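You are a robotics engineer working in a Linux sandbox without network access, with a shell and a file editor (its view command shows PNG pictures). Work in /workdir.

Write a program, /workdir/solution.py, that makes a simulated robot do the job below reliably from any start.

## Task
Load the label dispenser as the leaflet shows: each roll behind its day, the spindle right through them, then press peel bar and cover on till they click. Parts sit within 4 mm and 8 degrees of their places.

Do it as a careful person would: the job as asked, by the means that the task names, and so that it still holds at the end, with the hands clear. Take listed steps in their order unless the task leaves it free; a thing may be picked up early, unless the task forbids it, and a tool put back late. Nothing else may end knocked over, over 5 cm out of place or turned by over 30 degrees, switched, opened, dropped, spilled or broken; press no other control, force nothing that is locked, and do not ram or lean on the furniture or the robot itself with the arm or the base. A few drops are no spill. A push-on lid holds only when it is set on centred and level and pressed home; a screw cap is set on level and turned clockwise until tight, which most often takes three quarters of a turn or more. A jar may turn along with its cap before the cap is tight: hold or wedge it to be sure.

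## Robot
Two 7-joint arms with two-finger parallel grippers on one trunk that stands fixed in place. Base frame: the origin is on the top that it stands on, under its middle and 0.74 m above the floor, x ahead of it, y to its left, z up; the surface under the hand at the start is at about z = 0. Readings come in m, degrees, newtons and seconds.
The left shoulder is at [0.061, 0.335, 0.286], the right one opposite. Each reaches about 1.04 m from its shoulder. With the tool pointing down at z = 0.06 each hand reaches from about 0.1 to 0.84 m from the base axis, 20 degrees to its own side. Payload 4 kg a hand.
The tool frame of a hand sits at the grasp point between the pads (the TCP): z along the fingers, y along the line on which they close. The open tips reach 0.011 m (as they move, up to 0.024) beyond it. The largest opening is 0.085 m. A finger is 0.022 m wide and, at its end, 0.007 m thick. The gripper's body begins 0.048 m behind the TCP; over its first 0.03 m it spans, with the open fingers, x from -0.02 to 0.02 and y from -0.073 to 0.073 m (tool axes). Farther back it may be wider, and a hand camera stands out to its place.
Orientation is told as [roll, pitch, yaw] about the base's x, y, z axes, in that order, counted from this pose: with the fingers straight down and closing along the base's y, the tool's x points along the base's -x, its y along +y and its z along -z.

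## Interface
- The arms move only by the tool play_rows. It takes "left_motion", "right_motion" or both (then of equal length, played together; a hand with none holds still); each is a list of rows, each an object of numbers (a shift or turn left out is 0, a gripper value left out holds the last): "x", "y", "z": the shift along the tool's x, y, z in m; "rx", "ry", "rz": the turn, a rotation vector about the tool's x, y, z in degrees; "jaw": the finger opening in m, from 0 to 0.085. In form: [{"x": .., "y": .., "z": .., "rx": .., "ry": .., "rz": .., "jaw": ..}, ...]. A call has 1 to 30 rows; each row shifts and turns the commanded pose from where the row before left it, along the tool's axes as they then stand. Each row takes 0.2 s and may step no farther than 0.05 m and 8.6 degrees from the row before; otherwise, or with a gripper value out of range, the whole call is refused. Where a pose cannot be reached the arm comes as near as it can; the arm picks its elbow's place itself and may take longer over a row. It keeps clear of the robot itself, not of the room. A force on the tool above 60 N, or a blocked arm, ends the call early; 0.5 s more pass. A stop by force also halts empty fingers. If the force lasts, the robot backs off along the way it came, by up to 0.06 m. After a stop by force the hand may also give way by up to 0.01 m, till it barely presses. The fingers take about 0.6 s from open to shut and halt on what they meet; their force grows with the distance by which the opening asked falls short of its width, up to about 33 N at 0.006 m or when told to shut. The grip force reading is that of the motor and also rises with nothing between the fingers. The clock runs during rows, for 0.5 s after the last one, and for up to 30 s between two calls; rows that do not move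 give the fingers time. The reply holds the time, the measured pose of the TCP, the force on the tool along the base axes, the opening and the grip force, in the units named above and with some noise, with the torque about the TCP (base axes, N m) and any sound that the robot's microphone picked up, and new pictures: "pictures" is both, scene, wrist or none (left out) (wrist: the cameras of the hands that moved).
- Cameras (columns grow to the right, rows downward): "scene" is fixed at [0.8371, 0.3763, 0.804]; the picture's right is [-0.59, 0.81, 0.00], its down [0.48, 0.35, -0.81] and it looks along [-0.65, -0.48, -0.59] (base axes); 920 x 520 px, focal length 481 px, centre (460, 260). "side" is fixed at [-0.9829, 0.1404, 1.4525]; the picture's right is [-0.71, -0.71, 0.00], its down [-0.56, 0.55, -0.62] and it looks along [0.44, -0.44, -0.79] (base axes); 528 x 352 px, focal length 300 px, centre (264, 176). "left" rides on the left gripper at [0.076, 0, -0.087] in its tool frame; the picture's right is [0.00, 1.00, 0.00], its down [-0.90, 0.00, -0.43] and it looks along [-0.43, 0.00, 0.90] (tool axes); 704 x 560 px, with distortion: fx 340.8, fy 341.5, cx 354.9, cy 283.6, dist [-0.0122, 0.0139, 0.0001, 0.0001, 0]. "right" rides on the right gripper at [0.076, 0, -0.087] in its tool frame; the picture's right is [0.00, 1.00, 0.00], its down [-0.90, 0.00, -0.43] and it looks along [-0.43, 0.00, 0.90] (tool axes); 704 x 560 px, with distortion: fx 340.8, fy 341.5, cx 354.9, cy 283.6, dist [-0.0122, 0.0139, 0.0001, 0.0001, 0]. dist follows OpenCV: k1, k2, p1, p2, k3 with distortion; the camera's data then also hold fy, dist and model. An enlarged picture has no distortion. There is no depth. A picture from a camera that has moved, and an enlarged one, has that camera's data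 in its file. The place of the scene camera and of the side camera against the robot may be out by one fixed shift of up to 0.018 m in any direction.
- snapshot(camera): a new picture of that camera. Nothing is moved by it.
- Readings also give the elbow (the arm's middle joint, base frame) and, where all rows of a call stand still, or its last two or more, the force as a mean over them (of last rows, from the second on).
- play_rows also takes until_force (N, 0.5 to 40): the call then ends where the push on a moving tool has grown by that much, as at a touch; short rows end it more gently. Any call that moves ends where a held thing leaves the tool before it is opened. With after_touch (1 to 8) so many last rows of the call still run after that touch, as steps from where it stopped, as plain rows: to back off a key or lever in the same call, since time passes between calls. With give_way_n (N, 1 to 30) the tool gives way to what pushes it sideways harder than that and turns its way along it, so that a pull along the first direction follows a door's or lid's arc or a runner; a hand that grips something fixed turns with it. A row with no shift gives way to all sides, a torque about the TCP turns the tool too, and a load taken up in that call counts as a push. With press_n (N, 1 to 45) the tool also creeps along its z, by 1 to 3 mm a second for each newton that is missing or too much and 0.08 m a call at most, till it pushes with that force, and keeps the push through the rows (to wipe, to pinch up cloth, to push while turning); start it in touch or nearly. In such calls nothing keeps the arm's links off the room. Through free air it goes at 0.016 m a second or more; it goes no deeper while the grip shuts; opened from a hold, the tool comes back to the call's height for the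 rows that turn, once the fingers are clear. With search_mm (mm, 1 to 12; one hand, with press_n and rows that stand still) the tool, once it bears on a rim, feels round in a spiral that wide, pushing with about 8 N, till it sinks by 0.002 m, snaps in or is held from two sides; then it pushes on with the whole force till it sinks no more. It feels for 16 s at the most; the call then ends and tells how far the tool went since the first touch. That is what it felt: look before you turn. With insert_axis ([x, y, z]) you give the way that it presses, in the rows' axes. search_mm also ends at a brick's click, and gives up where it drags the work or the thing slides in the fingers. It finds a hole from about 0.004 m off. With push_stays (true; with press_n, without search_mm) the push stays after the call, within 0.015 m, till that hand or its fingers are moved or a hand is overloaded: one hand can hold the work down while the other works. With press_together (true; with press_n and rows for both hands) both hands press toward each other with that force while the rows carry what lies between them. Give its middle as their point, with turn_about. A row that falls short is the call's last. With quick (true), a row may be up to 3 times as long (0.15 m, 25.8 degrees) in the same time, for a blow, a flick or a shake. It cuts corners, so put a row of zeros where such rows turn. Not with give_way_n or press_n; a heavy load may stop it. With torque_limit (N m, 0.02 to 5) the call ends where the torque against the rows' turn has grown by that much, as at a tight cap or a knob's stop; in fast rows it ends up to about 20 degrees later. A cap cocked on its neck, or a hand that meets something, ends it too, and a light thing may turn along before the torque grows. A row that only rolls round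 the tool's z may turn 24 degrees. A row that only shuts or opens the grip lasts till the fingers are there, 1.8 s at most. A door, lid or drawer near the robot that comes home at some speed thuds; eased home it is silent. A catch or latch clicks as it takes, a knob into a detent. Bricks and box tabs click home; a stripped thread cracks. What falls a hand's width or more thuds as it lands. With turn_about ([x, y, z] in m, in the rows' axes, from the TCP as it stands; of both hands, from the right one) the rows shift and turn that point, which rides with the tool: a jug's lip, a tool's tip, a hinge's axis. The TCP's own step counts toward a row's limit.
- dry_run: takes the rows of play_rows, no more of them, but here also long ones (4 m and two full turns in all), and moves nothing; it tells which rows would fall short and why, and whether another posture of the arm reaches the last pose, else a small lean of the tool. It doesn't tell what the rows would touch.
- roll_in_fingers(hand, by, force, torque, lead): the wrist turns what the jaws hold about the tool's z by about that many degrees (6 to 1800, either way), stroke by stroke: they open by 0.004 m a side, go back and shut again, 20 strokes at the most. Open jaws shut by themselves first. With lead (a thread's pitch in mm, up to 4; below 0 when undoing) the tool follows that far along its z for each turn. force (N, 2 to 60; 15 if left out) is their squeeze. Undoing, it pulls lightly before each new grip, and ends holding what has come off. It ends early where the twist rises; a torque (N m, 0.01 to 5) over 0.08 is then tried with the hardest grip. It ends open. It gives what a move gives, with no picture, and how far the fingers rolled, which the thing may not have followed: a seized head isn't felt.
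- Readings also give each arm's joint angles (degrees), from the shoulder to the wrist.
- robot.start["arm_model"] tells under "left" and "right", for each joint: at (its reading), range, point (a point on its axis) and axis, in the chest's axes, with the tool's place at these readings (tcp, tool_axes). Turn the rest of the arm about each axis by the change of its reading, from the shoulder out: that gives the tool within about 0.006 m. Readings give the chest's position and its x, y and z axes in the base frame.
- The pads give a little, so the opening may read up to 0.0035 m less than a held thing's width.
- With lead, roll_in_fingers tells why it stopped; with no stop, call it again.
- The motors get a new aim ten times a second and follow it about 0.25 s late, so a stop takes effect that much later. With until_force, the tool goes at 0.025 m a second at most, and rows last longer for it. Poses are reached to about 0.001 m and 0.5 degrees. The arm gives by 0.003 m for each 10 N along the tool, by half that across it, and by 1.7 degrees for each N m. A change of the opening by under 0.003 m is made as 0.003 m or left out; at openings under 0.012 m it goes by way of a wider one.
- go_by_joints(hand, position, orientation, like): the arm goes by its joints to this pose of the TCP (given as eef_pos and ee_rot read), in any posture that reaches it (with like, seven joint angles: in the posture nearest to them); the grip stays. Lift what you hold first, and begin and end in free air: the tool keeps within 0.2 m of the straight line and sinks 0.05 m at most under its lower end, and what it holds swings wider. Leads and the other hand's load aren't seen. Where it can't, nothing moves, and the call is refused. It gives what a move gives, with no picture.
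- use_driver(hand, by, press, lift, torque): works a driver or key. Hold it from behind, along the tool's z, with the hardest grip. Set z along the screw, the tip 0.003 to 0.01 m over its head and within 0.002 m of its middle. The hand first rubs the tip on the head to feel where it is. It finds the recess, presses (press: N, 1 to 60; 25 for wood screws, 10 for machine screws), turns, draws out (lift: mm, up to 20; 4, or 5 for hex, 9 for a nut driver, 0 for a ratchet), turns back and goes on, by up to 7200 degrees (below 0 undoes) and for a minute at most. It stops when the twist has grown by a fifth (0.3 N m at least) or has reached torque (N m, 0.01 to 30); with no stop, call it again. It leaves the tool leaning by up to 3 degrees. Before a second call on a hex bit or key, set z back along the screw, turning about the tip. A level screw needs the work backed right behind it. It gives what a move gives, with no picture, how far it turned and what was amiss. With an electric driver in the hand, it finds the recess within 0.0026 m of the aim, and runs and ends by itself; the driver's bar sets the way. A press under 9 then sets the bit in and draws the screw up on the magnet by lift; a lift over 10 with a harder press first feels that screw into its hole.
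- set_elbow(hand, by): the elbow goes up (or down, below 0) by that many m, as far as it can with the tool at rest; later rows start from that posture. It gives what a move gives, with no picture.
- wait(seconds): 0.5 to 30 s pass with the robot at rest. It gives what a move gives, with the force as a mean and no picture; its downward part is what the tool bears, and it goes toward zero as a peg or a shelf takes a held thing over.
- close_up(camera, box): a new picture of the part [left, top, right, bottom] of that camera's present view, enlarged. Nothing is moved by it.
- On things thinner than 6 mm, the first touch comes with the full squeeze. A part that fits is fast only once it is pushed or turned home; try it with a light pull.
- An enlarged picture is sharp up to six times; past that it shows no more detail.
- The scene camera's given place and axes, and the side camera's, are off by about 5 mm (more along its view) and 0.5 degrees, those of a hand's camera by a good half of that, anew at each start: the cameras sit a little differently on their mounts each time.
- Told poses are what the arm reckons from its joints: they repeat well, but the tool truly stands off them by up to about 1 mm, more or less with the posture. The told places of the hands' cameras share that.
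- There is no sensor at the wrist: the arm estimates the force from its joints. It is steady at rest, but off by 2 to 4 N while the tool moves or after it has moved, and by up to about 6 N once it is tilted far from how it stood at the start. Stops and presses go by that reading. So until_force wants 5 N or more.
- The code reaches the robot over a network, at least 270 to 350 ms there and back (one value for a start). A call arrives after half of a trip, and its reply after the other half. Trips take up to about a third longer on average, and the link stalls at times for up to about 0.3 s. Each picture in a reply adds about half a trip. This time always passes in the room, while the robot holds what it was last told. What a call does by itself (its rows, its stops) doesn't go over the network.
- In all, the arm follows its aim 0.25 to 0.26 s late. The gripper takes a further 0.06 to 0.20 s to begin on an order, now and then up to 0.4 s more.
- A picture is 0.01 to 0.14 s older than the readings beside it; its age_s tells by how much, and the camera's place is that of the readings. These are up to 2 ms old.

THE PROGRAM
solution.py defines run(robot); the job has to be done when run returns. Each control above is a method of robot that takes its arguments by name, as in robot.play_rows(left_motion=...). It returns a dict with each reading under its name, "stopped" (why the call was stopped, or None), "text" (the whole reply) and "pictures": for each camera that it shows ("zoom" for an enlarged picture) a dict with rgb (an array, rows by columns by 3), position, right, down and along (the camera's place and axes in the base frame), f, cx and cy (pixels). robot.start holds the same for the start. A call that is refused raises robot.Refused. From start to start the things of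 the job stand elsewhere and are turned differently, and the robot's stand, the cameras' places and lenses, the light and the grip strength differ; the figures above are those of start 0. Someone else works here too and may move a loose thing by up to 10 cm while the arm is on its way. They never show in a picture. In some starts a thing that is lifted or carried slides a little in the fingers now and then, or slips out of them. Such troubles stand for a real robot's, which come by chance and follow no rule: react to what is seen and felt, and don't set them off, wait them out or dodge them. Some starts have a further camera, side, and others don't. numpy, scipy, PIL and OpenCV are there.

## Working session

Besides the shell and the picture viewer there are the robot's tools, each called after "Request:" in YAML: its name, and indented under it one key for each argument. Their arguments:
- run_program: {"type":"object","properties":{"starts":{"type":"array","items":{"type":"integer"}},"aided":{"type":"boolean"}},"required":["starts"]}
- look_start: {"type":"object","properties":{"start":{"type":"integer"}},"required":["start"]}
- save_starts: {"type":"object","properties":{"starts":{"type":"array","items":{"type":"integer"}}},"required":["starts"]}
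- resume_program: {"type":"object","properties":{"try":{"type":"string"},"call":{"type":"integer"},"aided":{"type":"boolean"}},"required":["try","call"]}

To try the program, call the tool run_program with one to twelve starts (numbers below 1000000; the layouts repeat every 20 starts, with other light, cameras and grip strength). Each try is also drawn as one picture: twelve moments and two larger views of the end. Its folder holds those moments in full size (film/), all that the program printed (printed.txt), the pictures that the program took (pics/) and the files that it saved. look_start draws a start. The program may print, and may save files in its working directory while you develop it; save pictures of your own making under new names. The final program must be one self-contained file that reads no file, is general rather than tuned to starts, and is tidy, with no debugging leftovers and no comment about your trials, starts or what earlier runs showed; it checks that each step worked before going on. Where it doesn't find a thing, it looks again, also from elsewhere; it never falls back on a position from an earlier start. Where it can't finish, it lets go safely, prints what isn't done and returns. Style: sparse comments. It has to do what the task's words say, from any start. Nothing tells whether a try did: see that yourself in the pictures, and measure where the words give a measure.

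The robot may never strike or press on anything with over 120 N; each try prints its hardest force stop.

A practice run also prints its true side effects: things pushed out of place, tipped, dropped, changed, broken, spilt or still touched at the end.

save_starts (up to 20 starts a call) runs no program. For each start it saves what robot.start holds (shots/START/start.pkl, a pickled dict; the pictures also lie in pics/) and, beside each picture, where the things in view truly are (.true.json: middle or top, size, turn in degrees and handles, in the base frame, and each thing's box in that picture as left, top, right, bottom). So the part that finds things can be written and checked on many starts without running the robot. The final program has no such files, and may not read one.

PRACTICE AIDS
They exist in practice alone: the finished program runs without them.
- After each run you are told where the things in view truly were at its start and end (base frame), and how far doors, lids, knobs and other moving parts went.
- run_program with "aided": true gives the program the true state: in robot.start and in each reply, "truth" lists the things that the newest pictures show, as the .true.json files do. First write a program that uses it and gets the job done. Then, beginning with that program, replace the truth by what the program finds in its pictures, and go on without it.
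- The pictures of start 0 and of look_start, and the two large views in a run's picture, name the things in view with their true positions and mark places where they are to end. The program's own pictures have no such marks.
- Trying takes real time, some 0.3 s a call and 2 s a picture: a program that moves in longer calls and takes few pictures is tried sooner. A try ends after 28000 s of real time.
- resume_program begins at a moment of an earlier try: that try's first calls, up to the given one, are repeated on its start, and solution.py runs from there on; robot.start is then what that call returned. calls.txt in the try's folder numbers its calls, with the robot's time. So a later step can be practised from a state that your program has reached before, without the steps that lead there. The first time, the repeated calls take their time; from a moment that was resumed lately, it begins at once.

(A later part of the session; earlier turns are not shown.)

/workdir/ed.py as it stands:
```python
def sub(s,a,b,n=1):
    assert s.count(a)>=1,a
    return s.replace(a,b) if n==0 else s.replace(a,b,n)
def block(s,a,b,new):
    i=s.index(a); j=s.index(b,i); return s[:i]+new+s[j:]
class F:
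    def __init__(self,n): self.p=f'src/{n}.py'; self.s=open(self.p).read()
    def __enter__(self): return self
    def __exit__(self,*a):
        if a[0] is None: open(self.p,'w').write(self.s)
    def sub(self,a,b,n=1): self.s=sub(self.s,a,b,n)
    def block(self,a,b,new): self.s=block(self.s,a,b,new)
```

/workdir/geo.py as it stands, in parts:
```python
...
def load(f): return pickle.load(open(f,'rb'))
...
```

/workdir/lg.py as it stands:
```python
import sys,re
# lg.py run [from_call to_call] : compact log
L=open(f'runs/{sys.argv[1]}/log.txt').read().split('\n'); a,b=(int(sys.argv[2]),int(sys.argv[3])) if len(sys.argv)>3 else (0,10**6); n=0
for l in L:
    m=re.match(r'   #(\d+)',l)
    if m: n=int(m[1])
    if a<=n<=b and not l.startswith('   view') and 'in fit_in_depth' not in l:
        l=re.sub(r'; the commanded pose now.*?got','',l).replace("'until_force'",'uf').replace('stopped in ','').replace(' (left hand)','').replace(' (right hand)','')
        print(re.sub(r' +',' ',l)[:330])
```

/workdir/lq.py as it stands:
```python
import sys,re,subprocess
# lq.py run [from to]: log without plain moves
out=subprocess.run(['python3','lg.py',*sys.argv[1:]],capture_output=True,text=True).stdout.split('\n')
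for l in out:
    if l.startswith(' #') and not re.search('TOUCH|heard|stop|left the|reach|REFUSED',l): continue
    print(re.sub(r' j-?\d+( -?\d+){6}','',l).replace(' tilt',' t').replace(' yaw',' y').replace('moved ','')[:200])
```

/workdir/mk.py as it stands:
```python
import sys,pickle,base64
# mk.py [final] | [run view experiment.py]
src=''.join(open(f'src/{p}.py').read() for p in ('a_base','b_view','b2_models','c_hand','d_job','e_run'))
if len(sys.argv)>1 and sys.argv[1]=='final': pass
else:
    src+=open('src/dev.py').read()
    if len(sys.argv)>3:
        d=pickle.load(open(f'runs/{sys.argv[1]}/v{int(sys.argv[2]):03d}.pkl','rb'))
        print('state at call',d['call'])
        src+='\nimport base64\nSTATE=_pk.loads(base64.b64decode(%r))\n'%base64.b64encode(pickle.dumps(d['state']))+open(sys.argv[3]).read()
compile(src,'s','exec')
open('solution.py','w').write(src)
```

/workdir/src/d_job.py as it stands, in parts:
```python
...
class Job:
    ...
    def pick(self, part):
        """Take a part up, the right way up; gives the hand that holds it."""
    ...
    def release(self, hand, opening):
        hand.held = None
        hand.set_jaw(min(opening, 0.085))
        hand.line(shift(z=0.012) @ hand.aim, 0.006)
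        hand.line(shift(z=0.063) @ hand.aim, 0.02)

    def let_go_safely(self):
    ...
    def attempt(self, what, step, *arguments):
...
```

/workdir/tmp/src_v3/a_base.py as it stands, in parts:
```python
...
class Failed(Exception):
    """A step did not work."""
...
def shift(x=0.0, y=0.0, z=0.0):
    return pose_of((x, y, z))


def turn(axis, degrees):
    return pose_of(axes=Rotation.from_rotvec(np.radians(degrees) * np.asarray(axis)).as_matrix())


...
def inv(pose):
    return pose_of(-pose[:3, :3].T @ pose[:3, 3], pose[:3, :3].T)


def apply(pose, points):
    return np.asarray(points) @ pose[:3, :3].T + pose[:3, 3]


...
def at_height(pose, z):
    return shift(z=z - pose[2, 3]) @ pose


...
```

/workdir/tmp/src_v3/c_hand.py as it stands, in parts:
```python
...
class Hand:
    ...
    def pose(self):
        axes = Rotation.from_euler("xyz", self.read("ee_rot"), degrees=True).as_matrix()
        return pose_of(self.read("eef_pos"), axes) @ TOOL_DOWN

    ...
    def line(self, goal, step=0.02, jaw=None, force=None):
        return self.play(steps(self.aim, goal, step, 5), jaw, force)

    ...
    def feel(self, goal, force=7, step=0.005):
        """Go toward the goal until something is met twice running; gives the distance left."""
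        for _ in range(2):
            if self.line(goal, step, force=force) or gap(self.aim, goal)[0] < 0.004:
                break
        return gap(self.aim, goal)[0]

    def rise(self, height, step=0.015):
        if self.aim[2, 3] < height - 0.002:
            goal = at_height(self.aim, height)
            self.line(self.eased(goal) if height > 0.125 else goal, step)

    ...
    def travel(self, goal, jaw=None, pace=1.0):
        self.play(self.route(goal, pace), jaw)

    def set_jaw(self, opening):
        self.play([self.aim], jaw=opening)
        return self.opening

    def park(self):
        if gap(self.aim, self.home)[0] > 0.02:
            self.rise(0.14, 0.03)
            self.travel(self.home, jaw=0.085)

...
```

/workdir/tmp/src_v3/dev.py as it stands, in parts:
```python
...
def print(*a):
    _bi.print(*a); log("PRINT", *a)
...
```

View /workdir/runs/039_start44/film.png

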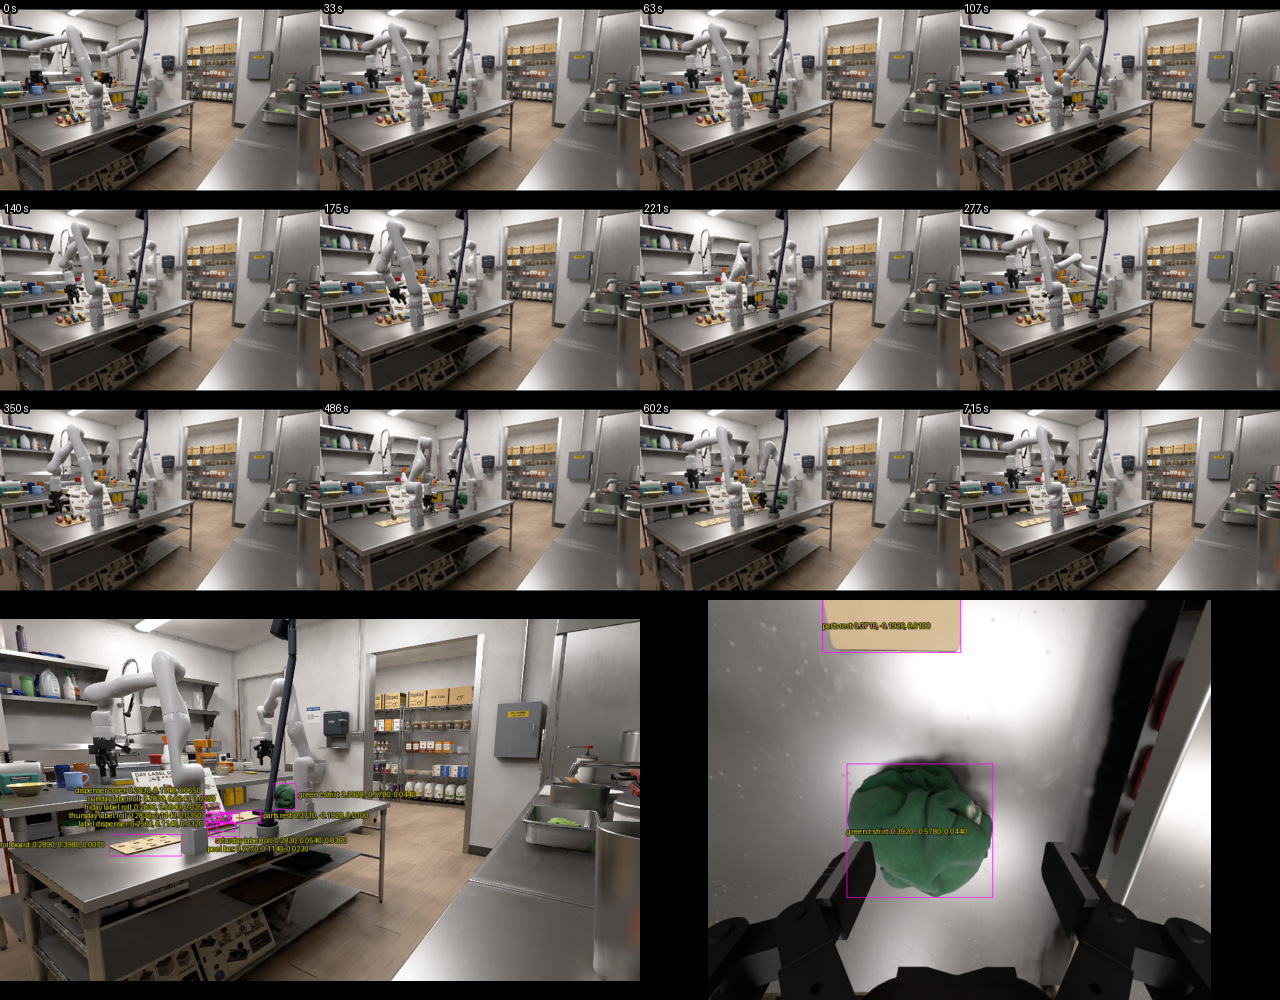

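```bash
cd /workdir; python3 lg.py 039_start44 | awk '/fit Monday roll/{p=1} /fit Tuesday/{p=0} p' | sed -E 's/ j-?[0-9]+( -?[0-9]+){6}//' | cut -c1-170 | head -120
```

```text
fit Monday roll in inspect v[16]: [245.9 399.2 33.7] yaw 88.15 tilt 0.03 q=0.91 moved [-0.2 -0.5 1.4 -0. -0. -0.1]
 #54 t=142 l [248. 429.8 166.1] [-0.2, 25.7, 89.9] F[-1.5, -0.3, -1.1] w85.0 
fit Monday roll in inspect v[16, 17]: [246. 399.1 34. ] yaw 88.13 tilt 0.06 rolled 0 q=0.85
 #56 t=146 l [263.7 398. 115. ] [12.2, -0.1, 88.1] F[-2.5, -1.4, -0.2] w68.3 
 #57 t=148 l [256. 397.7 80.7] [12.2, 0.0, 88.1] {uf: 7} F[-0.8, -2.2, -0.5] w68.3 
fit Monday roll in grasp v[18]: [245.7 399.3 34.1] yaw -91.83 tilt -0.06 q=0.96 moved [-0.2 -0.3 0.1 -0. 0. 0.1]
 #59 t=151 l [246.8 399.9 41.7] [12.2, 0.0, 88.1] {uf: 7} F[-0.3, 0.3, 0.3] w68.3 
fit Monday roll in grasp v[19]: [245.7 399.2 34.1] yaw -92.11 tilt -0.03 q=0.90 moved [ 0.1 0. -0.1 -0. 0. -0.3]
 #61 t=154 l [246.9 399.9 42. ] [12.1, 0.0, 88.1] F[-0.6, 0.5, -0.1] w52.3 
 #62 t=155 l [247.1 399.6 53.3] [12.1, 0.0, 88.1] F[0.1, -1.0, -1.3] w52.3 
 #63 t=157 l [247.2 399.7 103.6] [12.1, 0.0, 88.2] F[-1.9, -1.2, 0.5] w52.3 
 #64 t=158 l [247.4 399.7 105.1] [12.1, 0.0, 88.1] F[-1.9, -2.3, -0.3] w52.3 
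 #65 t=161 l [282.4 205. 105.2] [0.2, -0.2, 89.7] F[-0.3, 1.0, -0.4] w0.0 row 11: the held thing left the tool (measured)
PRINT Monday roll: it slipped out of the fingers
 #66 t=162 l [282.3 204.1 140.8] [0.1, -0.1, 89.8] F[-0.4, 0.0, -0.2] w0.0 
 #67 t=164 l [262.4 100. 170. ] [8.4, 10.2, 92.1] F[-0.5, -0.8, 1.2] w85.0 
fit dispenser in see_dispenser v[20]: [257.4 113.8 8. ] yaw -89.99 tilt 0.00 q=0.90 moved [-0.3 1.5 -0. 0. 0. 0.2]
 #69 t=166 l [288.9 166.2 164.2] [1.9, -3.2, 90.0] F[-1.4, -0.7, -0.2] w85.0 
fit Monday roll in inspect v[21]: [282.4 204.3 34. ] yaw -90.50 tilt -0.27 q=0.00 moved [0. 0. 0. 0. 0. 0.]
 #71 t=169 l [331.7 142. 261. ] [10.8, 4.4, 91.3] F[-0.8, -0.4, -0.2] w85.0 
 #73 t=172 l [296. 243.6 155.4] [5.9, -3.5, 90.0] F[0.0, -1.6, -0.7] w85.0 
fit Monday roll in inspect v[23]: [279.1 286.1 17.6] yaw 114.14 tilt -16.39 q=0.24 moved [ 4.7 -0.2 -9.2 0. 15.6 2.4]
 #75 t=175 l [283. 312.9 151.2] [-0.1, 25.6, 90.3] F[-1.3, -0.5, 0.6] w85.0 
fit Monday roll in inspect v[23, 24]: [281. 283.9 19.3] yaw 89.34 tilt -72.93 rolled 0 q=0.89
 #77 t=179 l [281.2 258.1 104.2] [-0.2, -17.1, 89.6] F[1.4, -0.7, -1.4] w68.3 
 #78 t=181 l [280.7 268.4 70.5] [-0.1, -17.1, 89.6] {uf: 7} F[0.2, -0.9, -0.5] w68.3 
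fit Monday roll in grasp v[25]: [280.9 284.2 19.1] yaw -91.83 tilt 72.88 q=0.78 moved [-0.2 0.1 -0.2 -0. -0. 0.3]
 #80 t=184 l [280.7 280.7 31.3] [-0.1, -17.1, 89.5] {uf: 7} F[-0.8, -0.3, -0.6] w68.3 
fit Monday roll in grasp v[26]: [281. 284.5 19.1] yaw -92.09 tilt 72.90 q=0.33 moved [-0.2 -0. -0.3 0. 0. 0.1]
 #82 t=186 l [280.9 280.6 31.4] [-0.2, -17.0, 89.5] F[-0.9, -0.3, -0.5] w52.3 
 #83 t=188 l [280.9 280.7 43.1] [-0.2, -17.0, 89.6] F[1.1, -0.3, 0.3] w52.3 
 #84 t=189 l [280.9 280.6 101.8] [-0.2, -17.0, 89.5] F[-0.3, 2.0, -1.2] w52.3 
 #85 t=191 l [281.4 279.9 180.1] [4.8, -18.1, 87.6] F[0.1, 0.8, 0.1] w52.3 
 #86 t=196 l [ 4.105e+02 -1.000e-01 2.592e+02] [4.8, -18.2, 87.6] F[-1.5, -0.5, -1.2] w51.5 
 #87 t=198 l [410.3 0.5 259.6] [-3.4, -12.5, 117.7] F[0.0, 0.7, -0.5] w0.0 heard: thud | row 8: the held thing left the tool (measured)
PRINT Monday roll: it slipped out of the fingers
 #88 t=200 l [263.8 100.9 170.2] [8.3, 10.2, 92.0] F[-1.2, -0.3, 0.2] w85.0 
fit dispenser in see_dispenser v[27]: [257.7 113.8 8. ] yaw -90.00 tilt 0.00 q=0.89 moved [ 0. 0.2 -0. 0. 0. -0. ]
 #90 t=204 l [412.3 -32.3 149.9] [0.0, -2.4, 90.1] F[-0.2, -0.8, -1.1] w85.0 
fit Monday roll in inspect v[28]: [409.7 3.3 19.3] yaw -79.22 tilt 76.95 q=0.00 moved [0. 0. 0. 0. 0. 0.]
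 #92 t=206 l [411.7 -32.8 271.1] [-0.1, 10.7, 89.9] F[0.9, -2.5, 0.0] w85.0 
 #94 t=209 l [342.6 -57.3 144.2] [0.0, -2.6, 90.0] F[0.1, 0.9, -0.9] w85.0 
fit Monday roll in inspect v[30]: [339.1 -21.2 11.9] yaw -104.75 tilt -89.95 q=0.88 moved [ 1.5 0.3 -0.7 -0. 0.4 0.2]
 #96 t=212 l [342. 8.9 144. ] [-0.2, 25.4, 90.2] F[-0.9, 1.3, -1.4] w85.0 
fit Monday roll in inspect v[30, 31]: [339.1 -21.1 11.7] yaw -176.38 tilt -89.80 rolled 0 q=0.95
 #98 t=216 l [338.8 -21.4 100.3] [0.3, 0.0, 135.2] F[0.9, -0.7, -0.2] w68.3 
 #99 t=218 l [338.8 -21.6 64.3] [0.3, 0.0, 135.1] {uf: 7} F[1.2, 0.5, -1.0] w68.3 
fit Monday roll in grasp v[32]: [339.4 -20.7 12.3] yaw -119.79 tilt 89.77 q=0.91 moved [ 0.6 -0.4 -0.1 0. 0.1 0.4]
 #101 t=221 l [339.3 -20.5 25.4] [-0.2, 0.1, 135.1] {uf: 7} F[-1.4, -1.9, -0.8] w68.3 
fit Monday roll in grasp v[33]: [339.1 -20.8 12. ] yaw 32.46 tilt 89.96 q=0.93 moved [-0.3 0.3 -0.1 -0. 0.1 -0.3]
 #103 t=223 l [340.1 -22.3 28.5] [0.1, 0.3, 134.9] F[-0.2, -1.1, 6.2] w51.9 
 #104 t=225 l [338.9 -20.5 37.8] [-0.1, -0.1, 134.9] F[-1.2, -1.3, -2.7] w51.9 
 #105 t=226 l [339.7 -21. 96. ] [-0.1, 0.0, 134.9] F[-1.0, 0.3, -2.1] w51.9 
 #106 t=228 l [340.3 -21.1 181.7] [-0.1, 0.0, 134.9] F[1.2, 1.5, -0.9] w51.9 
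 #107 t=230 l [410. -0. 260.3] [-0.1, -0.1, 134.9] F[1.6, 0.0, -0.7] w51.9 
 #108 t=234 l [410.2 -0. 259.8] [0.1, 0.0, 180.0] F[0.9, -1.8, -1.7] w51.9 
 #109 t=236 l [ 4.100e+02 -2.000e-01 2.602e+02] [45.2, 0.1, -179.8] F[-0.7, -0.2, 1.9] w51.9 
fit Monday roll in check_hold v[34]: [409.5 -11.2 248.7] yaw 90.22 tilt 44.78 slid [-2.7 0.3 -2. 0. 0. 0.3]
 #111 t=244 r [410.1 -79.8 306.5] [-4.8, -43.4, 97.3] F[3.3, -1.8, 1.1] w68.3 
 #112 t=245 r [408.4 -69.6 307.3] [-0.3, -44.9, 90.5] F[3.5, -0.4, 2.4] w68.3 
 #113 t=247 r [408.4 -44.9 282.7] [-0.3, -44.9, 90.5] {uf: 7} F[1.8, -2.3, 1.4] w68.3 
fit Monday roll in grasp v[35]: [407.4 -12.6 247.7] yaw 89.50 tilt 44.96 q=0.94 moved [-1.5 0.7 -0.5 -0. -0.2 -0.6]
 #115 t=250 r [407.3 -18. 253.7] [0.1, -45.3, 89.7] {uf: 7} F[2.3, -1.1, 3.5] w68.3 
fit Monday roll in grasp v[36]: [407.1 -12.2 247.7] yaw 89.62 tilt 44.96 q=0.81 moved [ 0.2 0.2 -0.3 -0. -0. 0.1]
 #117 t=252 r [407.8 -18.4 254.1] [0.0, -45.2, 89.8] F[2.7, -0.8, 3.6] w51.9 
 #118 t=254 l [ 4.102e+02 -1.000e-01 2.602e+02] [45.0, 0.1, -179.9] F[-0.1, -0.5, 1.8] w72.2 
 #119 t=256 l [410.3 56.5 317. ] [45.0, 0.2, -179.8] F[1.1, 0.4, 0.7] w72.2 
 #120 t=260 l [450.2 449.6 279.8] [-0.1, 0.2, 90.4] F[0.4, -0.4, 0.4] w85.0 
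 #121 t=263 r [408.6 -18.2 254.1] [-0.4, 0.1, 89.6] F[1.2, -0.7, 0.3] w51.9 
 #122 t=265 r [347.8 -17.9 173.4] [-0.4, 0.0, 89.7] F[1.0, -0.1, -0.9] w51.9 
 #123 t=271 r [297.3 156.6 173.1] [0.3, -0.1, -128.5] F[1.1, -1.8, 0.3] w51.5 
 #124 t=274 r [284.2 204. 172.5] [0.2, -0.2, -90.0] F[1.2, -1.7, 0.3] w51.5 
 #125 t=278 r [284.7 203.5 106.4] [0.2, -0.2, -90.0] {uf: 7} F[1.2, -1.3, 0.9] w51.5 
fit Monday roll in check_hold v[37]: [284.3 201.4 97. ] yaw -90.08 tilt -0.06 slid [ 1.6 0.4 -1. 0. -0. -0. ]
fit dispenser in check_dispenser v[37]: [255.8 113.9 8. ] yaw -90.11 tilt 0.00 q=0.31 moved [-0.1 -1.9 0. 0. 0. -0.1]
 #127 t=279 r [282.3 205.5 98.6] [0.2, -0.2, -90.0] F[0.3, -1.4, -0.1] w51.5 
 #128 t=282 r [282.5 204.7 44.4] [0.1, -0.1, -90.0] {uf: 6} F[0.8, 0.4, 4.4] w51.5 
 #129 t=284 r [282.5 204.2 42.6] [0.1, -0.1, -90.0] F[0.8, 1.4, 1.4] w61.6 
 #130 t=285 r [282.3 204.8 55.6] [0.1, 0.0, -90.0] F[1.2, 0.2, -1.3] w61.6 
 #131 t=287 r [282.2 204.8 117.7] [0.1, -0.1, -90.0] F[0.3, -0.8, -0.9] w61.6 
 #132 t=289 r [233.9 95.1 166.4] [0.5, 20.6, -89.7] F[1.4, 0.1, 0.4] w85.0 
 #133 t=293 r [234. 95.8 167.5] [0.1, 20.4, -89.8] F[-0.1, -1.7, -0.5] w85.0 
fit dispenser in see_dispenser v[38]: [256.2 113.5 7.9] yaw -90.16 tilt 0.00 q=0.92 moved [ 0.4 0.4 -0.1 0. 0. -0.1]
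fit Monday roll in sits v[38]: [282.8 203. 35.4] yaw -89.89 tilt -0.56 q=0.77 moved [ 0.4 0.1 0.2 -0. 0.6 0.3]
 #135 t=300 r [ 449.7 -450.8 280.8] [0.2, 0.2, -89.9] F[-0.5, -0.3, -1.1] w85.0 
 #136 t=302 l [336.2 276.9 160.7] [2.4, -2.7, 89.7] F[-1.2, -1.0, 0.0] w85.0 
fit Monday roll in sits v[75]: [284.1 203.4 35. ] yaw -89.86 tilt -0.32 q=0.60 moved [ 0.4 0.2 -0.3 -0. 0.3 0.1]
```

```bash
cd /workdir && ls shots | tr '\n' ' '; python3 - <<'E'
import json,glob,numpy as np
for s in range(20):
    T={}
    for f in glob.glob(f'shots/{s}/pics/*.true.json'):
        d=json.load(open(f))
        d=d if isinstance(d,list) else d.get('things',d)
        for t in d: T[t['name']]=t
    def g(n):
        t=T.get(n)
        return '%4d %4d %3d %4d'%(*(np.array(t['centre'])*1000),t['yaw']) if t else '-'
    rest=T.get('parts rest'); board=T.get('roll board')
    def rel(n,b):
        t=T.get(n)
        if not t or not b: return '-'
        a=np.radians(b['yaw']); R=np.array([[np.cos(a),np.sin(a)],[-np.sin(a),np.cos(a)]])
        p=R@(np.array(t['centre'][:2])-b['centre'][:2])*1000
        return '(%4d %4d z%d %4d)'%(*p,t['centre'][2]*1000,(t['yaw']-b['yaw']+180)%360-180)
    print(s,g('label dispenser'),'|',*[rel(n,rest) for n in('roll spindle','peel bar','dispenser cover')])
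E
```

```text
0 1 10 11 12 13 14 15 16 17 18 19 2 3 4 5 6 7 8 9 0  280  -39  32  151 | (   2  -59 z21  -90) (   0  -24 z23    0) (   0   42 z25    0)
1  257   14  32 -151 | (   1  -59 z21  -90) (   0  -25 z23    0) (   0   41 z25    0)
2  333  137  32   84 | (   2  -58 z21  -90) (   0  -25 z23    0) (   0   41 z25    0)
3  285   23  32  128 | (   0  -59 z21  -90) (  -1  -24 z23    0) (   0   41 z25    0)
4  274  133  32  149 | (   1  -60 z21  -90) (   0  -24 z23    0) (   0   42 z25    0)
5  258   26  32  176 | (   1  -59 z21  -90) (   0  -25 z23    0) (   0   42 z25    0)
6  294  119  32 -175 | (   2  -59 z21  -90) (   0  -25 z23    0) (   0   42 z25    0)
7  248   14  32  -99 | (   1  -59 z21  -90) ( -18  -17 z23 -180) (   0   41 z25    0)
8  296  -18  32  153 | (   2  -59 z21  -90) (   0  -25 z23    0) (   0   42 z25    0)
9  262   38  32 -102 | (   2  -59 z21  -90) (   0  -25 z23    0) (   0   42 z25    0)
10  265   54  32   -5 | (   2  -59 z21  -90) (   0  -25 z23    0) (   0   42 z25    0)
11  280   52  32  109 | (   1  -60 z21  -90) (   0  -25 z23    0) (  94   55 z24  178)
12  274  101  32  120 | (   1  -59 z21  -90) (   0  -25 z23    0) (   0   41 z25    0)
13  289  144  32  -72 | (   1  -59 z21  -90) (   0  -25 z23    0) (   0   42 z25    0)
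14  259   54  32  -97 | (   1  -58 z21  -90) (   0  -25 z23    0) (   0   42 z25    0)
15  276   34  32  103 | (   2  -59 z21  -90) (   0  -25 z23    0) (  11   33 z25 -176)
16  251  -65  32 -103 | (   3  -59 z21  -90) (   0  -25 z23    0) (   0   42 z25    0)
17  268  -11  32    7 | (   1  -59 z21  -90) (   0  -24 z23    0) (   0   42 z25    0)
18  257   55  32 -136 | (   1  -59 z21  -90) (   0  -25 z23    0) (   0   41 z25    0)
19  277  -17  32 -123 | (   1  -59 z21  -90) (   0  -25 z23    0) (   0   41 z25    0)
```

```bash
cd /workdir && cat > tmp/p.py <<'E'
from ed import F
with F('d_job') as f:
    f.sub('''            except (Failed, self.robot.Refused) as trouble:
                print(f"{what}: {trouble}")''','''            except self.troubles as trouble:
                print(f"{what}: {trouble}")''')
    f.sub('''        self.calibrated = set()
''','''        self.calibrated = set()
        self.troubles = Failed, robot.Refused, ValueError, cv2.error
''')
with F('e_run') as f:
    f.sub("except (Failed, robot.Refused) as trouble","except job.troubles as trouble")
E
PYTHONPATH=. python3 tmp/p.py; cat > x.py <<'E'
def experiment(job, robot):
    for h in job.hands: h.aim = h.pose
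    sp = job.spindle
    hand = job.pick(sp)
    mid = apply(hand.origin, (0.116, 0, 0))
    new = shift(*mid) @ turn(Z, 180) @ shift(*-mid) @ hand.origin
    tool = new @ inv(hand.holds)
    hand.rise(0.3)
    hand.travel(at_height(tool, 0.3), pace=0.7)
    hand.feel(shift(z=0.001) @ tool)
    job.release(hand, 0.03)
    hand.park()
    sp.pose = None
    print("reversed")
    job.attempt("spindle", job.insert_spindle)
E
python3 mk.py 025_start12 65 x.py
```

```text
state at call 226
```

Request:
resume_program:
  try: "025_start12"
  call: 226

```text
start 12: the program ran to its end; ended at 642 s after 96 calls; force stops 0; side effects: none; picture: runs/040_start12/film.png
truly, at the start (base frame, m): label dispenser middle [0.274, 0.101, 0.032], turned 120.0 degrees; monday label roll middle [0.247, 0.36, 0.034], turned 0.0 degrees; tuesday label roll middle [0.333, 0.276, 0.034], turned 0.0 degrees; wednesday label roll middle [0.333, 0.444, 0.034], turned 0.0 degrees; thursday label roll middle [0.247, 0.304, 0.034], turned 0.0 degrees; friday label roll middle [0.333, 0.388, 0.034], turned 0.0 degrees; saturday label roll middle [0.247, 0.416, 0.034], turned 0.0 degrees; sunday label roll middle [0.333, 0.332, 0.034], turned 0.0 degrees; roll spindle middle [0.314, -0.202, 0.021], turned 180.0 degrees; peel bar middle [0.348, -0.2, 0.023], turned -90.0 degrees; dispenser cover middle [0.415, -0.2, 0.025], turned -90.0 degrees; label dispenser leaflet middle [0.582, 0.04, 0.133], turned -90.0 degrees; parts rest middle [0.373, -0.2, 0.01], turned -90.0 degrees; roll board middle [0.29, 0.36, 0.007], turned -90.0 degrees; rinse pipe middle [0.52, 0.45, -0.155], turned -90.0 degrees
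truly, at the end (base frame, m): label dispenser middle [0.256, 0.096, 0.032], turned -90.0 degrees; monday label roll middle [0.283, 0.187, 0.036], turned 0.0 degrees; tuesday label roll middle [0.283, 0.157, 0.035], turned 180.0 degrees; wednesday label roll middle [0.283, 0.127, 0.035], turned 180.0 degrees; thursday label roll middle [0.283, 0.097, 0.036], turned 0.0 degrees; friday label roll middle [0.282, 0.067, 0.035], turned 180.0 degrees; saturday label roll middle [0.282, 0.037, 0.036], turned 0.0 degrees; sunday label roll middle [0.282, 0.007, 0.035], turned 180.0 degrees; roll spindle middle [0.283, 0.082, 0.034], turned 180.0 degrees; peel bar middle [0.348, -0.2, 0.023], turned -90.0 degrees; dispenser cover middle [0.415, -0.2, 0.025], turned -90.0 degrees; parts rest middle [0.373, -0.2, 0.01], turned -90.0 degrees; label dispenser leaflet middle [0.582, 0.04, 0.133], turned -90.0 degrees; scrap dish middle [0.185, -0.11, -0.172], turned -90.0 degrees; roll board middle [0.289, 0.36, 0.007], turned -90.0 degrees; pump jar middle [0.19, -0.28, -0.133], turned -90.0 degrees
reversed
```

```bash
cd /workdir && cat > x.py <<'E'
def experiment(job, robot):
    for h in job.hands: h.aim = h.pose
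    sp = job.spindle
    todo = [1, 2, 3]
    line_up = job.line_up
    def sly(hand):
        if todo:
            k = todo.pop(0)
            if k == 2: hand.line(shift(0.01, 0, 0.05) @ hand.aim)
            if k == 3: hand.line(shift(0.035, 0, 0.06) @ hand.aim)
            sp.pose = at_height(hand.aim @ hand.holds, sp.pose[2, 3]); hand.held = None
            hand.set_jaw(0.03)
            raise Failed("test drop %d" % k)
        return line_up(hand)
    job.line_up = sly
    for _ in range(2):
        try:
            job.attempt("spindle", job.insert_spindle); break
        except Failed:
            job.let_go_safely()
    job.attempt("bar", job.press_on, job.bar)
E
python3 mk.py 025_start12 65 x.py
```

```text
state at call 226
```

Request:
resume_program:
  try: "025_start12"
  call: 226

```text
start 12: the program ran to its end; ended at 1883 s after 694 calls; force stops 0; side effects: none; picture: runs/041_start12/film.png
truly, at the start (base frame, m): label dispenser middle [0.274, 0.101, 0.032], turned 120.0 degrees; monday label roll middle [0.247, 0.36, 0.034], turned 0.0 degrees; tuesday label roll middle [0.333, 0.276, 0.034], turned 0.0 degrees; wednesday label roll middle [0.333, 0.444, 0.034], turned 0.0 degrees; thursday label roll middle [0.247, 0.304, 0.034], turned 0.0 degrees; friday label roll middle [0.333, 0.388, 0.034], turned 0.0 degrees; saturday label roll middle [0.247, 0.416, 0.034], turned 0.0 degrees; sunday label roll middle [0.333, 0.332, 0.034], turned 0.0 degrees; roll spindle middle [0.314, -0.202, 0.021], turned 180.0 degrees; peel bar middle [0.348, -0.2, 0.023], turned -90.0 degrees; dispenser cover middle [0.415, -0.2, 0.025], turned -90.0 degrees; label dispenser leaflet middle [0.582, 0.04, 0.133], turned -90.0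 degrees; parts rest middle [0.373, -0.2, 0.01], turned -90.0 degrees; roll board middle [0.29, 0.36, 0.007], turned -90.0 degrees; rinse pipe middle [0.52, 0.45, -0.155], turned -90.0 degrees
truly, at the end (base frame, m): label dispenser middle [0.256, 0.096, 0.032], turned -90.0 degrees; monday label roll middle [0.283, 0.187, 0.036], turned 0.0 degrees; tuesday label roll middle [0.283, 0.157, 0.035], turned 180.0 degrees; wednesday label roll middle [0.283, 0.127, 0.035], turned 180.0 degrees; thursday label roll middle [0.283, 0.097, 0.036], turned 0.0 degrees; friday label roll middle [0.282, 0.067, 0.035], turned 180.0 degrees; saturday label roll middle [0.282, 0.037, 0.036], turned 0.0 degrees; sunday label roll middle [0.282, 0.007, 0.035], turned 180.0 degrees; roll spindle middle [0.014, -0.058, 0.008], turned -47.0 degrees; peel bar middle [0.227, 0.096, 0.023], turned -90.0 degrees; dispenser cover middle [0.415, -0.2, 0.025], turned -90.0 degrees; roll board middle [0.289, 0.36, 0.007], turned -90.0 degrees; parts rest middle [0.373, -0.2, 0.01], turned -90.0 degrees; label dispenser leaflet middle [0.582, 0.04, 0.133], turned -90.0 degrees; scrap dish middle [0.185, -0.11, -0.172], turned -90.0 degrees; rinse pipe middle [0.52, 0.45, -0.155], turned -90.0 degrees
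spindle: test drop 1
spindle: the fingers met something
spindle: test drop 2
spindle: it is not to be seen
spindle: it is not to be seen
spindle: it is not to be seen
spindle: it is not to be seen
spindle: it is not to be seen
spindle: it is not to be seen
spindle: it is not to be seen
bar: it slipped out of the fingers
bar: it slipped out of the fingers
bar: it slipped out of the fingers
```

```bash
cd /workdir && python3 lq.py 041_start12 | grep -v "q=0.[0-3]" | head -30;  python3 lg.py 041_start12 | awk '/fit peel bar/{p=1} p' | sed -E 's/ j-?[0-9]+( -?[0-9]+){6}//' | cut -c1-170 | head -70
```

```text
fit spindle in inspect v[2]: [ 311.5 -319.3 16.6] y 89.21 t 0.70 q=0.96 [-1.4 1.6 -1.1 0. -0.4 -0.3]
fit spindle in inspect v[2, 3]: [ 312.9 -318. 18.9] y 89.64 t -0.04 rolled 0 q=0.87
fit spindle in grasp v[4]: [ 313.2 -317.7 18.9] y 89.71 t 0.01 q=0.78 [ 0.3 -0.3 0. 0. -0. 0.1]
fit spindle in grasp v[5]: [ 312.9 -317.9 18.7] y 89.64 t 0.01 q=0.83 [-0.2 0.3 -0.2 -0. -0. -0.1]
PRINT spindle: test drop 1
fit dispenser in see_dispenser v[6]: [255.5 96.8 8. ] y -90.27 t 0.00 q=0.79 [-0.1 -0.2 -0. 0. 0. 0. ]
fit spindle in inspect v[7]: [ 280.7 -286.9 9.1] y 88.86 t 0.31 q=0.87 [-0.5 -1.3 -9.7 0. -0.4 -0.8]
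fit spindle in inspect v[7, 8]: [ 279.9 -287.6 7.5] y 89.37 t -0.60 rolled 0 q=0.89
fit spindle in grasp v[9]: [ 280.6 -286.9 8. ] y 89.30 t 0.00 q=0.86 [ 0.7 -0.6 0.6 0. -0. -0.1]
 #32 t=494 r [ 284. -291.3 33.8] [-8.1, 0.0, -90.8] {uf: 7} F[-1.5, 0.0, 1.8] w26.4 row 5: TOUCH
 #33 t=495 r [ 284.5 -291.2 33.8] [-8.1, 0.0, -90.8] {uf: 7} F[0.1, 0.6, 2.0] w26.4 row 2: TOUCH
PRINT spindle: the fingers met something
fit dispenser in see_dispenser v[10]: [255.8 96.7 8.1] y -90.27 t 0.00 q=0.83 [ 0.2 0.2 0.1 0. 0. -0. ]
fit spindle in inspect v[11]: [ 267.2 -287.6 6.4] y 85.89 t 0.45 q=0.96 [-0.1 -3.4 -1.2 0. -0.4 -3.5]
fit spindle in inspect v[11, 12]: [ 267.4 -287.4 6.7] y 86.33 t -0.56 rolled 0 q=0.94
fit spindle in grasp v[13]: [ 268.3 -286.4 7.7] y 86.38 t 0.02 q=0.88 [ 1.1 -0.7 1.2 0. -0. 0.1]
fit spindle in grasp v[14]: [ 268.3 -286.3 8.3] y 86.35 t 0.02 q=0.82 [ 0.1 0.1 0.6 0. -0. -0. ]
PRINT spindle: test drop 2
fit dispenser in see_dispenser v[15]: [255.7 96.7 8.1] y -90.28 t 0.00 q=0.83 [-0. -0.1 0.1 0. 0. -0. ]
fit spindle in inspect v[31]: [208.4 123.8 7.5] y -87.85 t 0.21 q=0.44 [ 3.6 2.4 -2.1 0. 0.1 -1.2]
fit spindle in inspect v[31, 32]: [203.8 127.6 -0.3] y -85.13 t 5.13 rolled 0 q=0.41
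PRINT spindle: it is not to be seen
fit dispenser in see_dispenser v[53]: [255.7 96.9 8.2] y -90.31 t 0.00 q=0.83 [-0.2 0. 0.2 0. 0. -0. ]
PRINT spindle: it is not to be seen
PRINT spindle: it is not to be seen
fit dispenser in see_dispenser v[125]: [255.7 97. 8.1] y -90.28 t 0.00 q=0.81 [-0. -0. 0.1 0. 0. 0. ]
PRINT spindle: it is not to be seen
fit dispenser in see_dispenser v[164]: [255.7 96.9 8.2] y -90.31 t 0.00 q=0.83 [ 0.1 0. 0.2 0. 0. -0. ]
PRINT spindle: it is not to be seen
fit dispenser in see_dispenser v[201]: [255.7 97. 8.2] y -90.29 t 0.00 q=0.85 [-0.2 -0. 0.2 0. 0. 0. ]
fit peel bar in inspect v[279]: [ 348.2 -218.9 8.3] yaw -90.55 tilt -0.05 q=0.19 moved [-3.4 1. 1.1 -0. 0.1 -0.1]
 #613 t=1726 r [ 347. -230.7 185. ] [0.1, 25.6, -89.8] F[0.8, -1.7, 1.1] w85.2 
fit peel bar in inspect v[279, 280]: [ 348.4 -200. 21.1] yaw -90.50 tilt -0.10 rolled 0 q=0.98
 #615 t=1730 r [ 349.5 -169.4 113.2] [0.1, 0.0, -90.6] F[0.9, -0.7, 1.3] w21.6 
 #616 t=1732 r [ 348.7 -169.3 78.4] [0.0, 0.1, -90.5] {uf: 7} F[0.0, -1.0, 1.1] w21.6 
fit peel bar in grasp v[281]: [ 348. -200.1 20.9] yaw -90.50 tilt -0.00 q=1.00 moved [ 0.1 -0.5 -0.2 0. 0. 0. ]
 #618 t=1735 r [ 347.9 -170.4 37.6] [0.0, 0.0, -90.5] {uf: 7} F[1.6, -1.7, 0.9] w21.6 
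fit peel bar in grasp v[282]: [ 347.5 -200. 21.8] yaw -90.49 tilt -0.01 q=1.00 moved [-0.1 -0.5 0.9 -0. 0. 0. ]
 #620 t=1737 r [ 348.1 -170.4 38.1] [0.0, 0.1, -90.6] F[1.7, -1.7, 0.9] w12.0 
 #621 t=1738 r [ 347.9 -170.8 50.4] [0.0, 0.1, -90.6] F[1.2, -0.6, 1.2] w12.0 
 #622 t=1740 r [ 348.2 -170.4 93.1] [0.0, 0.1, -90.6] F[0.8, -0.6, 0.9] w0.0 row 4: the held thing left the tool (measured)
PRINT bar: it slipped out of the fingers
 #623 t=1742 r [ 347.7 -170.4 140.5] [0.1, 0.1, -90.5] F[1.3, -0.9, 0.0] w0.0 
 #624 t=1745 r [ 450.5 -450.4 280.5] [-0.2, 0.1, -90.0] F[0.7, 0.7, 0.2] w85.2 
 #625 t=1750 l [253.8 89.5 166.2] [7.3, 9.9, 91.8] F[0.0, -1.7, 0.0] w85.2 
fit dispenser in see_dispenser v[283]: [255.7 96.9 8. ] yaw -90.27 tilt 0.00 q=0.81 moved [0.1 0.1 0. 0. 0. 0. ]
 #627 t=1755 l [450.8 450. 281.7] [-0.2, -0.3, 90.0] F[-1.5, -0.7, -1.5] w85.2 
 #628 t=1758 r [ 423.2 -230.8 166.5] [-30.6, 22.7, -102.6] F[-0.6, 0.4, 0.4] w85.2 
fit peel bar in inspect v[284]: [ 348.8 -196.6 21.4] yaw -90.89 tilt -0.05 q=0.99 moved [-3.4 0.9 0.3 0. -0.1 -0.3]
 #630 t=1760 r [ 347.4 -227.9 184.7] [-0.3, 25.6, -90.0] F[2.2, -1.4, 0.7] w85.2 
fit peel bar in inspect v[284, 285]: [ 348.5 -196.5 20.9] yaw -90.89 tilt -0.04 rolled 0 q=0.99
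 #632 t=1764 r [ 349.1 -166.4 112.8] [0.2, 0.1, -90.8] F[0.1, -1.3, 2.0] w21.9 
 #633 t=1766 r [ 349. -166.2 77.7] [0.1, 0.1, -90.8] {uf: 7} F[1.1, -1.4, 2.9] w21.9 
fit peel bar in grasp v[286]: [ 348. -196.5 21. ] yaw -90.88 tilt -0.01 q=1.00 moved [ 0. -0.5 0.1 -0. 0. 0. ]
 #635 t=1769 r [ 348.3 -166.5 38.7] [0.2, 0.2, -90.8] {uf: 7} F[0.1, -0.2, 2.0] w21.9 
fit peel bar in grasp v[287]: [ 347.9 -196.5 21.5] yaw -90.89 tilt -0.01 q=1.00 moved [ 0. -0.1 0.5 0. -0. -0. ]
 #637 t=1771 r [ 348.3 -166.4 39.1] [-0.1, -0.1, -90.8] F[0.4, -0.2, 2.4] w12.0 
 #638 t=1773 r [ 348.6 -166. 51. ] [-0.1, 0.0, -90.8] F[0.7, -0.6, 0.8] w12.0 
 #639 t=1774 r [ 348.8 -166.3 94.9] [-0.1, 0.0, -90.8] F[0.3, -0.3, 1.0] w12.0 
 #640 t=1777 r [ 224.9 -165.5 94.6] [0.1, 0.0, -90.2] F[2.0, -0.3, 1.3] w12.0 
 #641 t=1779 r [224.8 -83.6 94.6] [0.1, -0.3, -90.2] F[1.1, -1.7, 0.7] w0.0 row 6: the held thing left the tool (measured)
PRINT bar: it slipped out of the fingers
 #642 t=1780 r [224.4 -83.9 139.8] [0.1, -0.2, -90.2] F[0.3, -0.7, 1.1] w0.0 
 #643 t=1785 r [ 449.9 -450.5 279.6] [-0.2, 0.0, -89.9] F[0.5, 0.4, 0.9] w85.2 
 #644 t=1789 l [254.7 88.8 168.1] [7.4, 10.1, 91.7] F[-1.9, -1.0, 0.4] w85.2 
fit dispenser in see_dispenser v[288]: [255.6 97.1 7.9] yaw -90.27 tilt 0.00 q=0.80 moved [-0.2 -0. -0.1 0. 0. -0. ]
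 #646 t=1794 l [450.5 449.9 282.1] [-0.1, -0.4, 90.1] F[-2.2, 0.0, 1.1] w85.2 
 #647 t=1798 r [ 300.4 -145.4 166. ] [-30.5, 22.5, -102.9] F[1.9, -0.1, -0.1] w85.2 
fit peel bar in inspect v[289]: [ 224.7 -113.8 20.9] yaw -90.29 tilt 0.49 q=0.00 moved [0. 0. 0. 0. 0. 0.]
 #649 t=1801 r [ 262.4 -131.9 173.2] [-12.4, 11.4, -94.2] F[1.4, -0.7, 0.7] w85.2 
fit peel bar in inspect v[289, 290]: [ 225.9 -143.8 4.8] yaw -90.39 tilt 0.23 rolled 0 q=0.96
 #651 t=1804 r [ 226.1 -113.9 99.3] [-0.1, 0.0, -90.5] F[0.7, -0.1, 2.1] w22.5 
 #652 t=1806 r [ 225.9 -113.8 61.8] [-0.2, 0.0, -90.5] {uf: 7} F[1.4, -1.9, 1.6] w22.5 
fit peel bar in grasp v[291]: [ 225.1 -144.1 4.6] yaw -90.48 tilt -0.01 q=1.00 moved [ 0.3 -0.8 -0.2 0. 0. -0.1]
 #654 t=1809 r [ 225.7 -113.7 24. ] [-0.1, 0.0, -90.5] {uf: 7} F[0.7, -0.7, 3.2] w22.5 row 6: TOUCH
fit peel bar in grasp v[292]: [ 225.1 -144. 5.4] yaw -90.50 tilt -0.02 q=1.00 moved [-0.1 -0. 0.8 -0. 0. -0. ]
 #656 t=1811 r [ 225.8 -113.7 24.2] [-0.1, 0.0, -90.5] F[1.2, -0.6, 2.7] w12.0 
 #657 t=1813 r [ 225.5 -114.4 36.1] [-0.2, 0.1, -90.5] F[0.6, -1.2, 0.4] w12.0 
 #658 t=1814 r [ 226. -113.9 95.7] [-0.1, 0.1, -90.5] F[-0.3, -0.8, 0.6] w12.0 
 #659 t=1816 r [ 225.2 -114.3 95.7] [-0.1, 0.1, -90.5] F[-0.7, -1.2, 0.1] w12.0 
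 #660 t=1818 r [225.1 -15.4 95.6] [-0.1, -0.1, -90.5] F[0.4, -0.9, 1.2] w0.0 row 6: the held thing left the tool (measured)
PRINT bar: it slipped out of the fingers
 #661 t=1819 r [225.1 -15.2 140.3] [-0.1, 0.1, -90.5] F[0.5, -0.1, 0.1] w0.0 
 #662 t=1824 r [ 450.6 -450.7 279.5] [-0.3, 0.1, -90.1] F[0.9, -0.3, 1.0] w84.9 
 #663 t=1829 l [255.5 88.3 168. ] [7.3, 10.0, 91.8] F[-0.1, 0.2, 0.5] w85.2 
fit dispenser in see_dispenser v[293]: [255.6 97.1 7.9] yaw -90.29 tilt 0.00 q=0.75 moved [ 0. -0. -0.1 0. 0. -0. ]
 #665 t=1834 l [449. 450.4 282.3] [-0.1, -0.4, 90.1] F[-2.1, -1.3, -1.0] w85.2 
 #666 t=1838 r [299.8 -77.1 149.4] [-30.5, 22.8, -102.9] F[0.2, -0.4, 0.5] w84.9 
fit peel bar in inspect v[294]: [221.6 -45. 5.1] yaw -90.68 tilt 0.06 q=0.08 moved [-0.7 -3.2 0.2 0. 0. -0.2]
 #668 t=1841 r [252.6 -61.2 189.5] [-9.3, 11.4, -92.8] F[0.7, -0.8, 0.5] w84.9 
fit peel bar in inspect v[294, 295]: [224.8 -82.2 20.3] yaw -90.49 tilt -8.10 rolled 0 q=0.93
 #670 t=1844 r [224.9 -66.3 115.5] [-0.2, 7.9, -90.6] F[0.9, -1.7, 1.6] w22.5 
 #671 t=1846 r [224.8 -60.3 80.7] [-0.2, 8.0, -90.6] {uf: 7} F[0.5, -1.0, 1.5] w22.5 
fit peel bar in grasp v[296]: [224.6 -82.5 21.3] yaw -90.56 tilt -8.13 q=1.00 moved [ 0.2 -0.2 1. 0. 0. -0.1]
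 #673 t=1849 r [225. -56.2 43.1] [-0.2, 7.9, -90.6] {uf: 7} F[1.0, -1.6, 0.5] w22.5 
fit peel bar in grasp v[297]: [224.5 -82.5 21.7] yaw -90.57 tilt -8.15 q=0.96 moved [-0. -0.1 0.5 -0. 0. -0. ]
 #675 t=1851 r [225.1 -56.1 43.1] [-0.2, 7.9, -90.6] F[1.5, -1.8, 1.1] w12.0 
 #676 t=1852 r [225.2 -55.6 54.7] [-0.2, 8.0, -90.5] F[0.4, -0.9, -0.1] w12.0 
 #677 t=1854 r [225.1 -55.8 115.5] [-0.2, 8.0, -90.5] F[1.5, -0.9, 0.6] w12.0 
 #678 t=1856 r [225.7 -55.8 115.7] [-0.2, -0.1, -90.2] F[0.8, -1.1, -0.3] w12.0 
```

View /workdir/runs/041_start12/film.png

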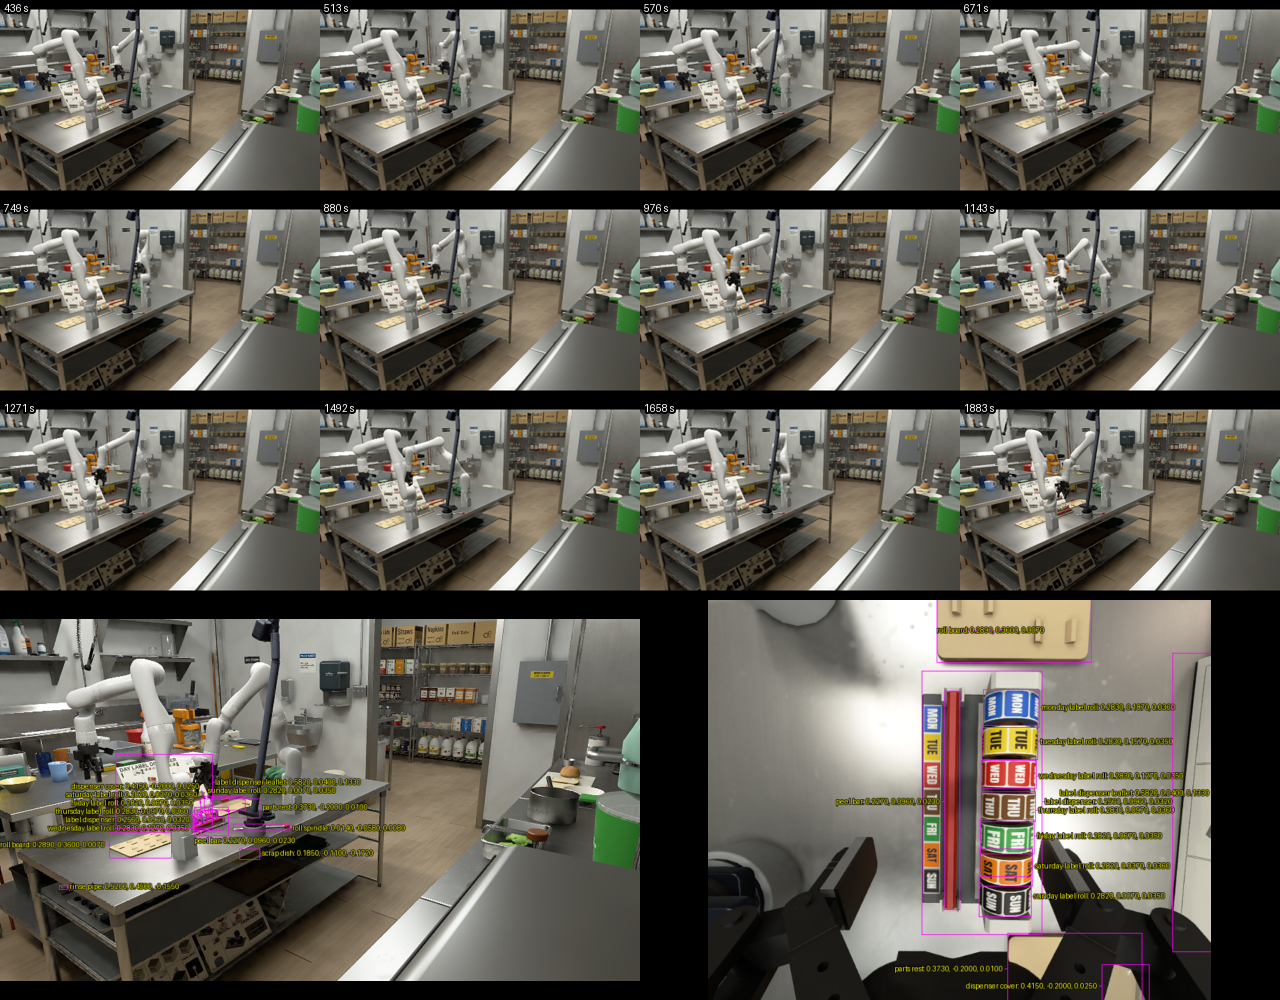

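```bash
cd /workdir && cat > tmp/p.py <<'E'
from ed import F
with F('d_job') as f:
    f.sub("for again in range(5):","for again in range(8):")
E
PYTHONPATH=. python3 tmp/p.py; python3 mk.py
```

```text
(no output)
```

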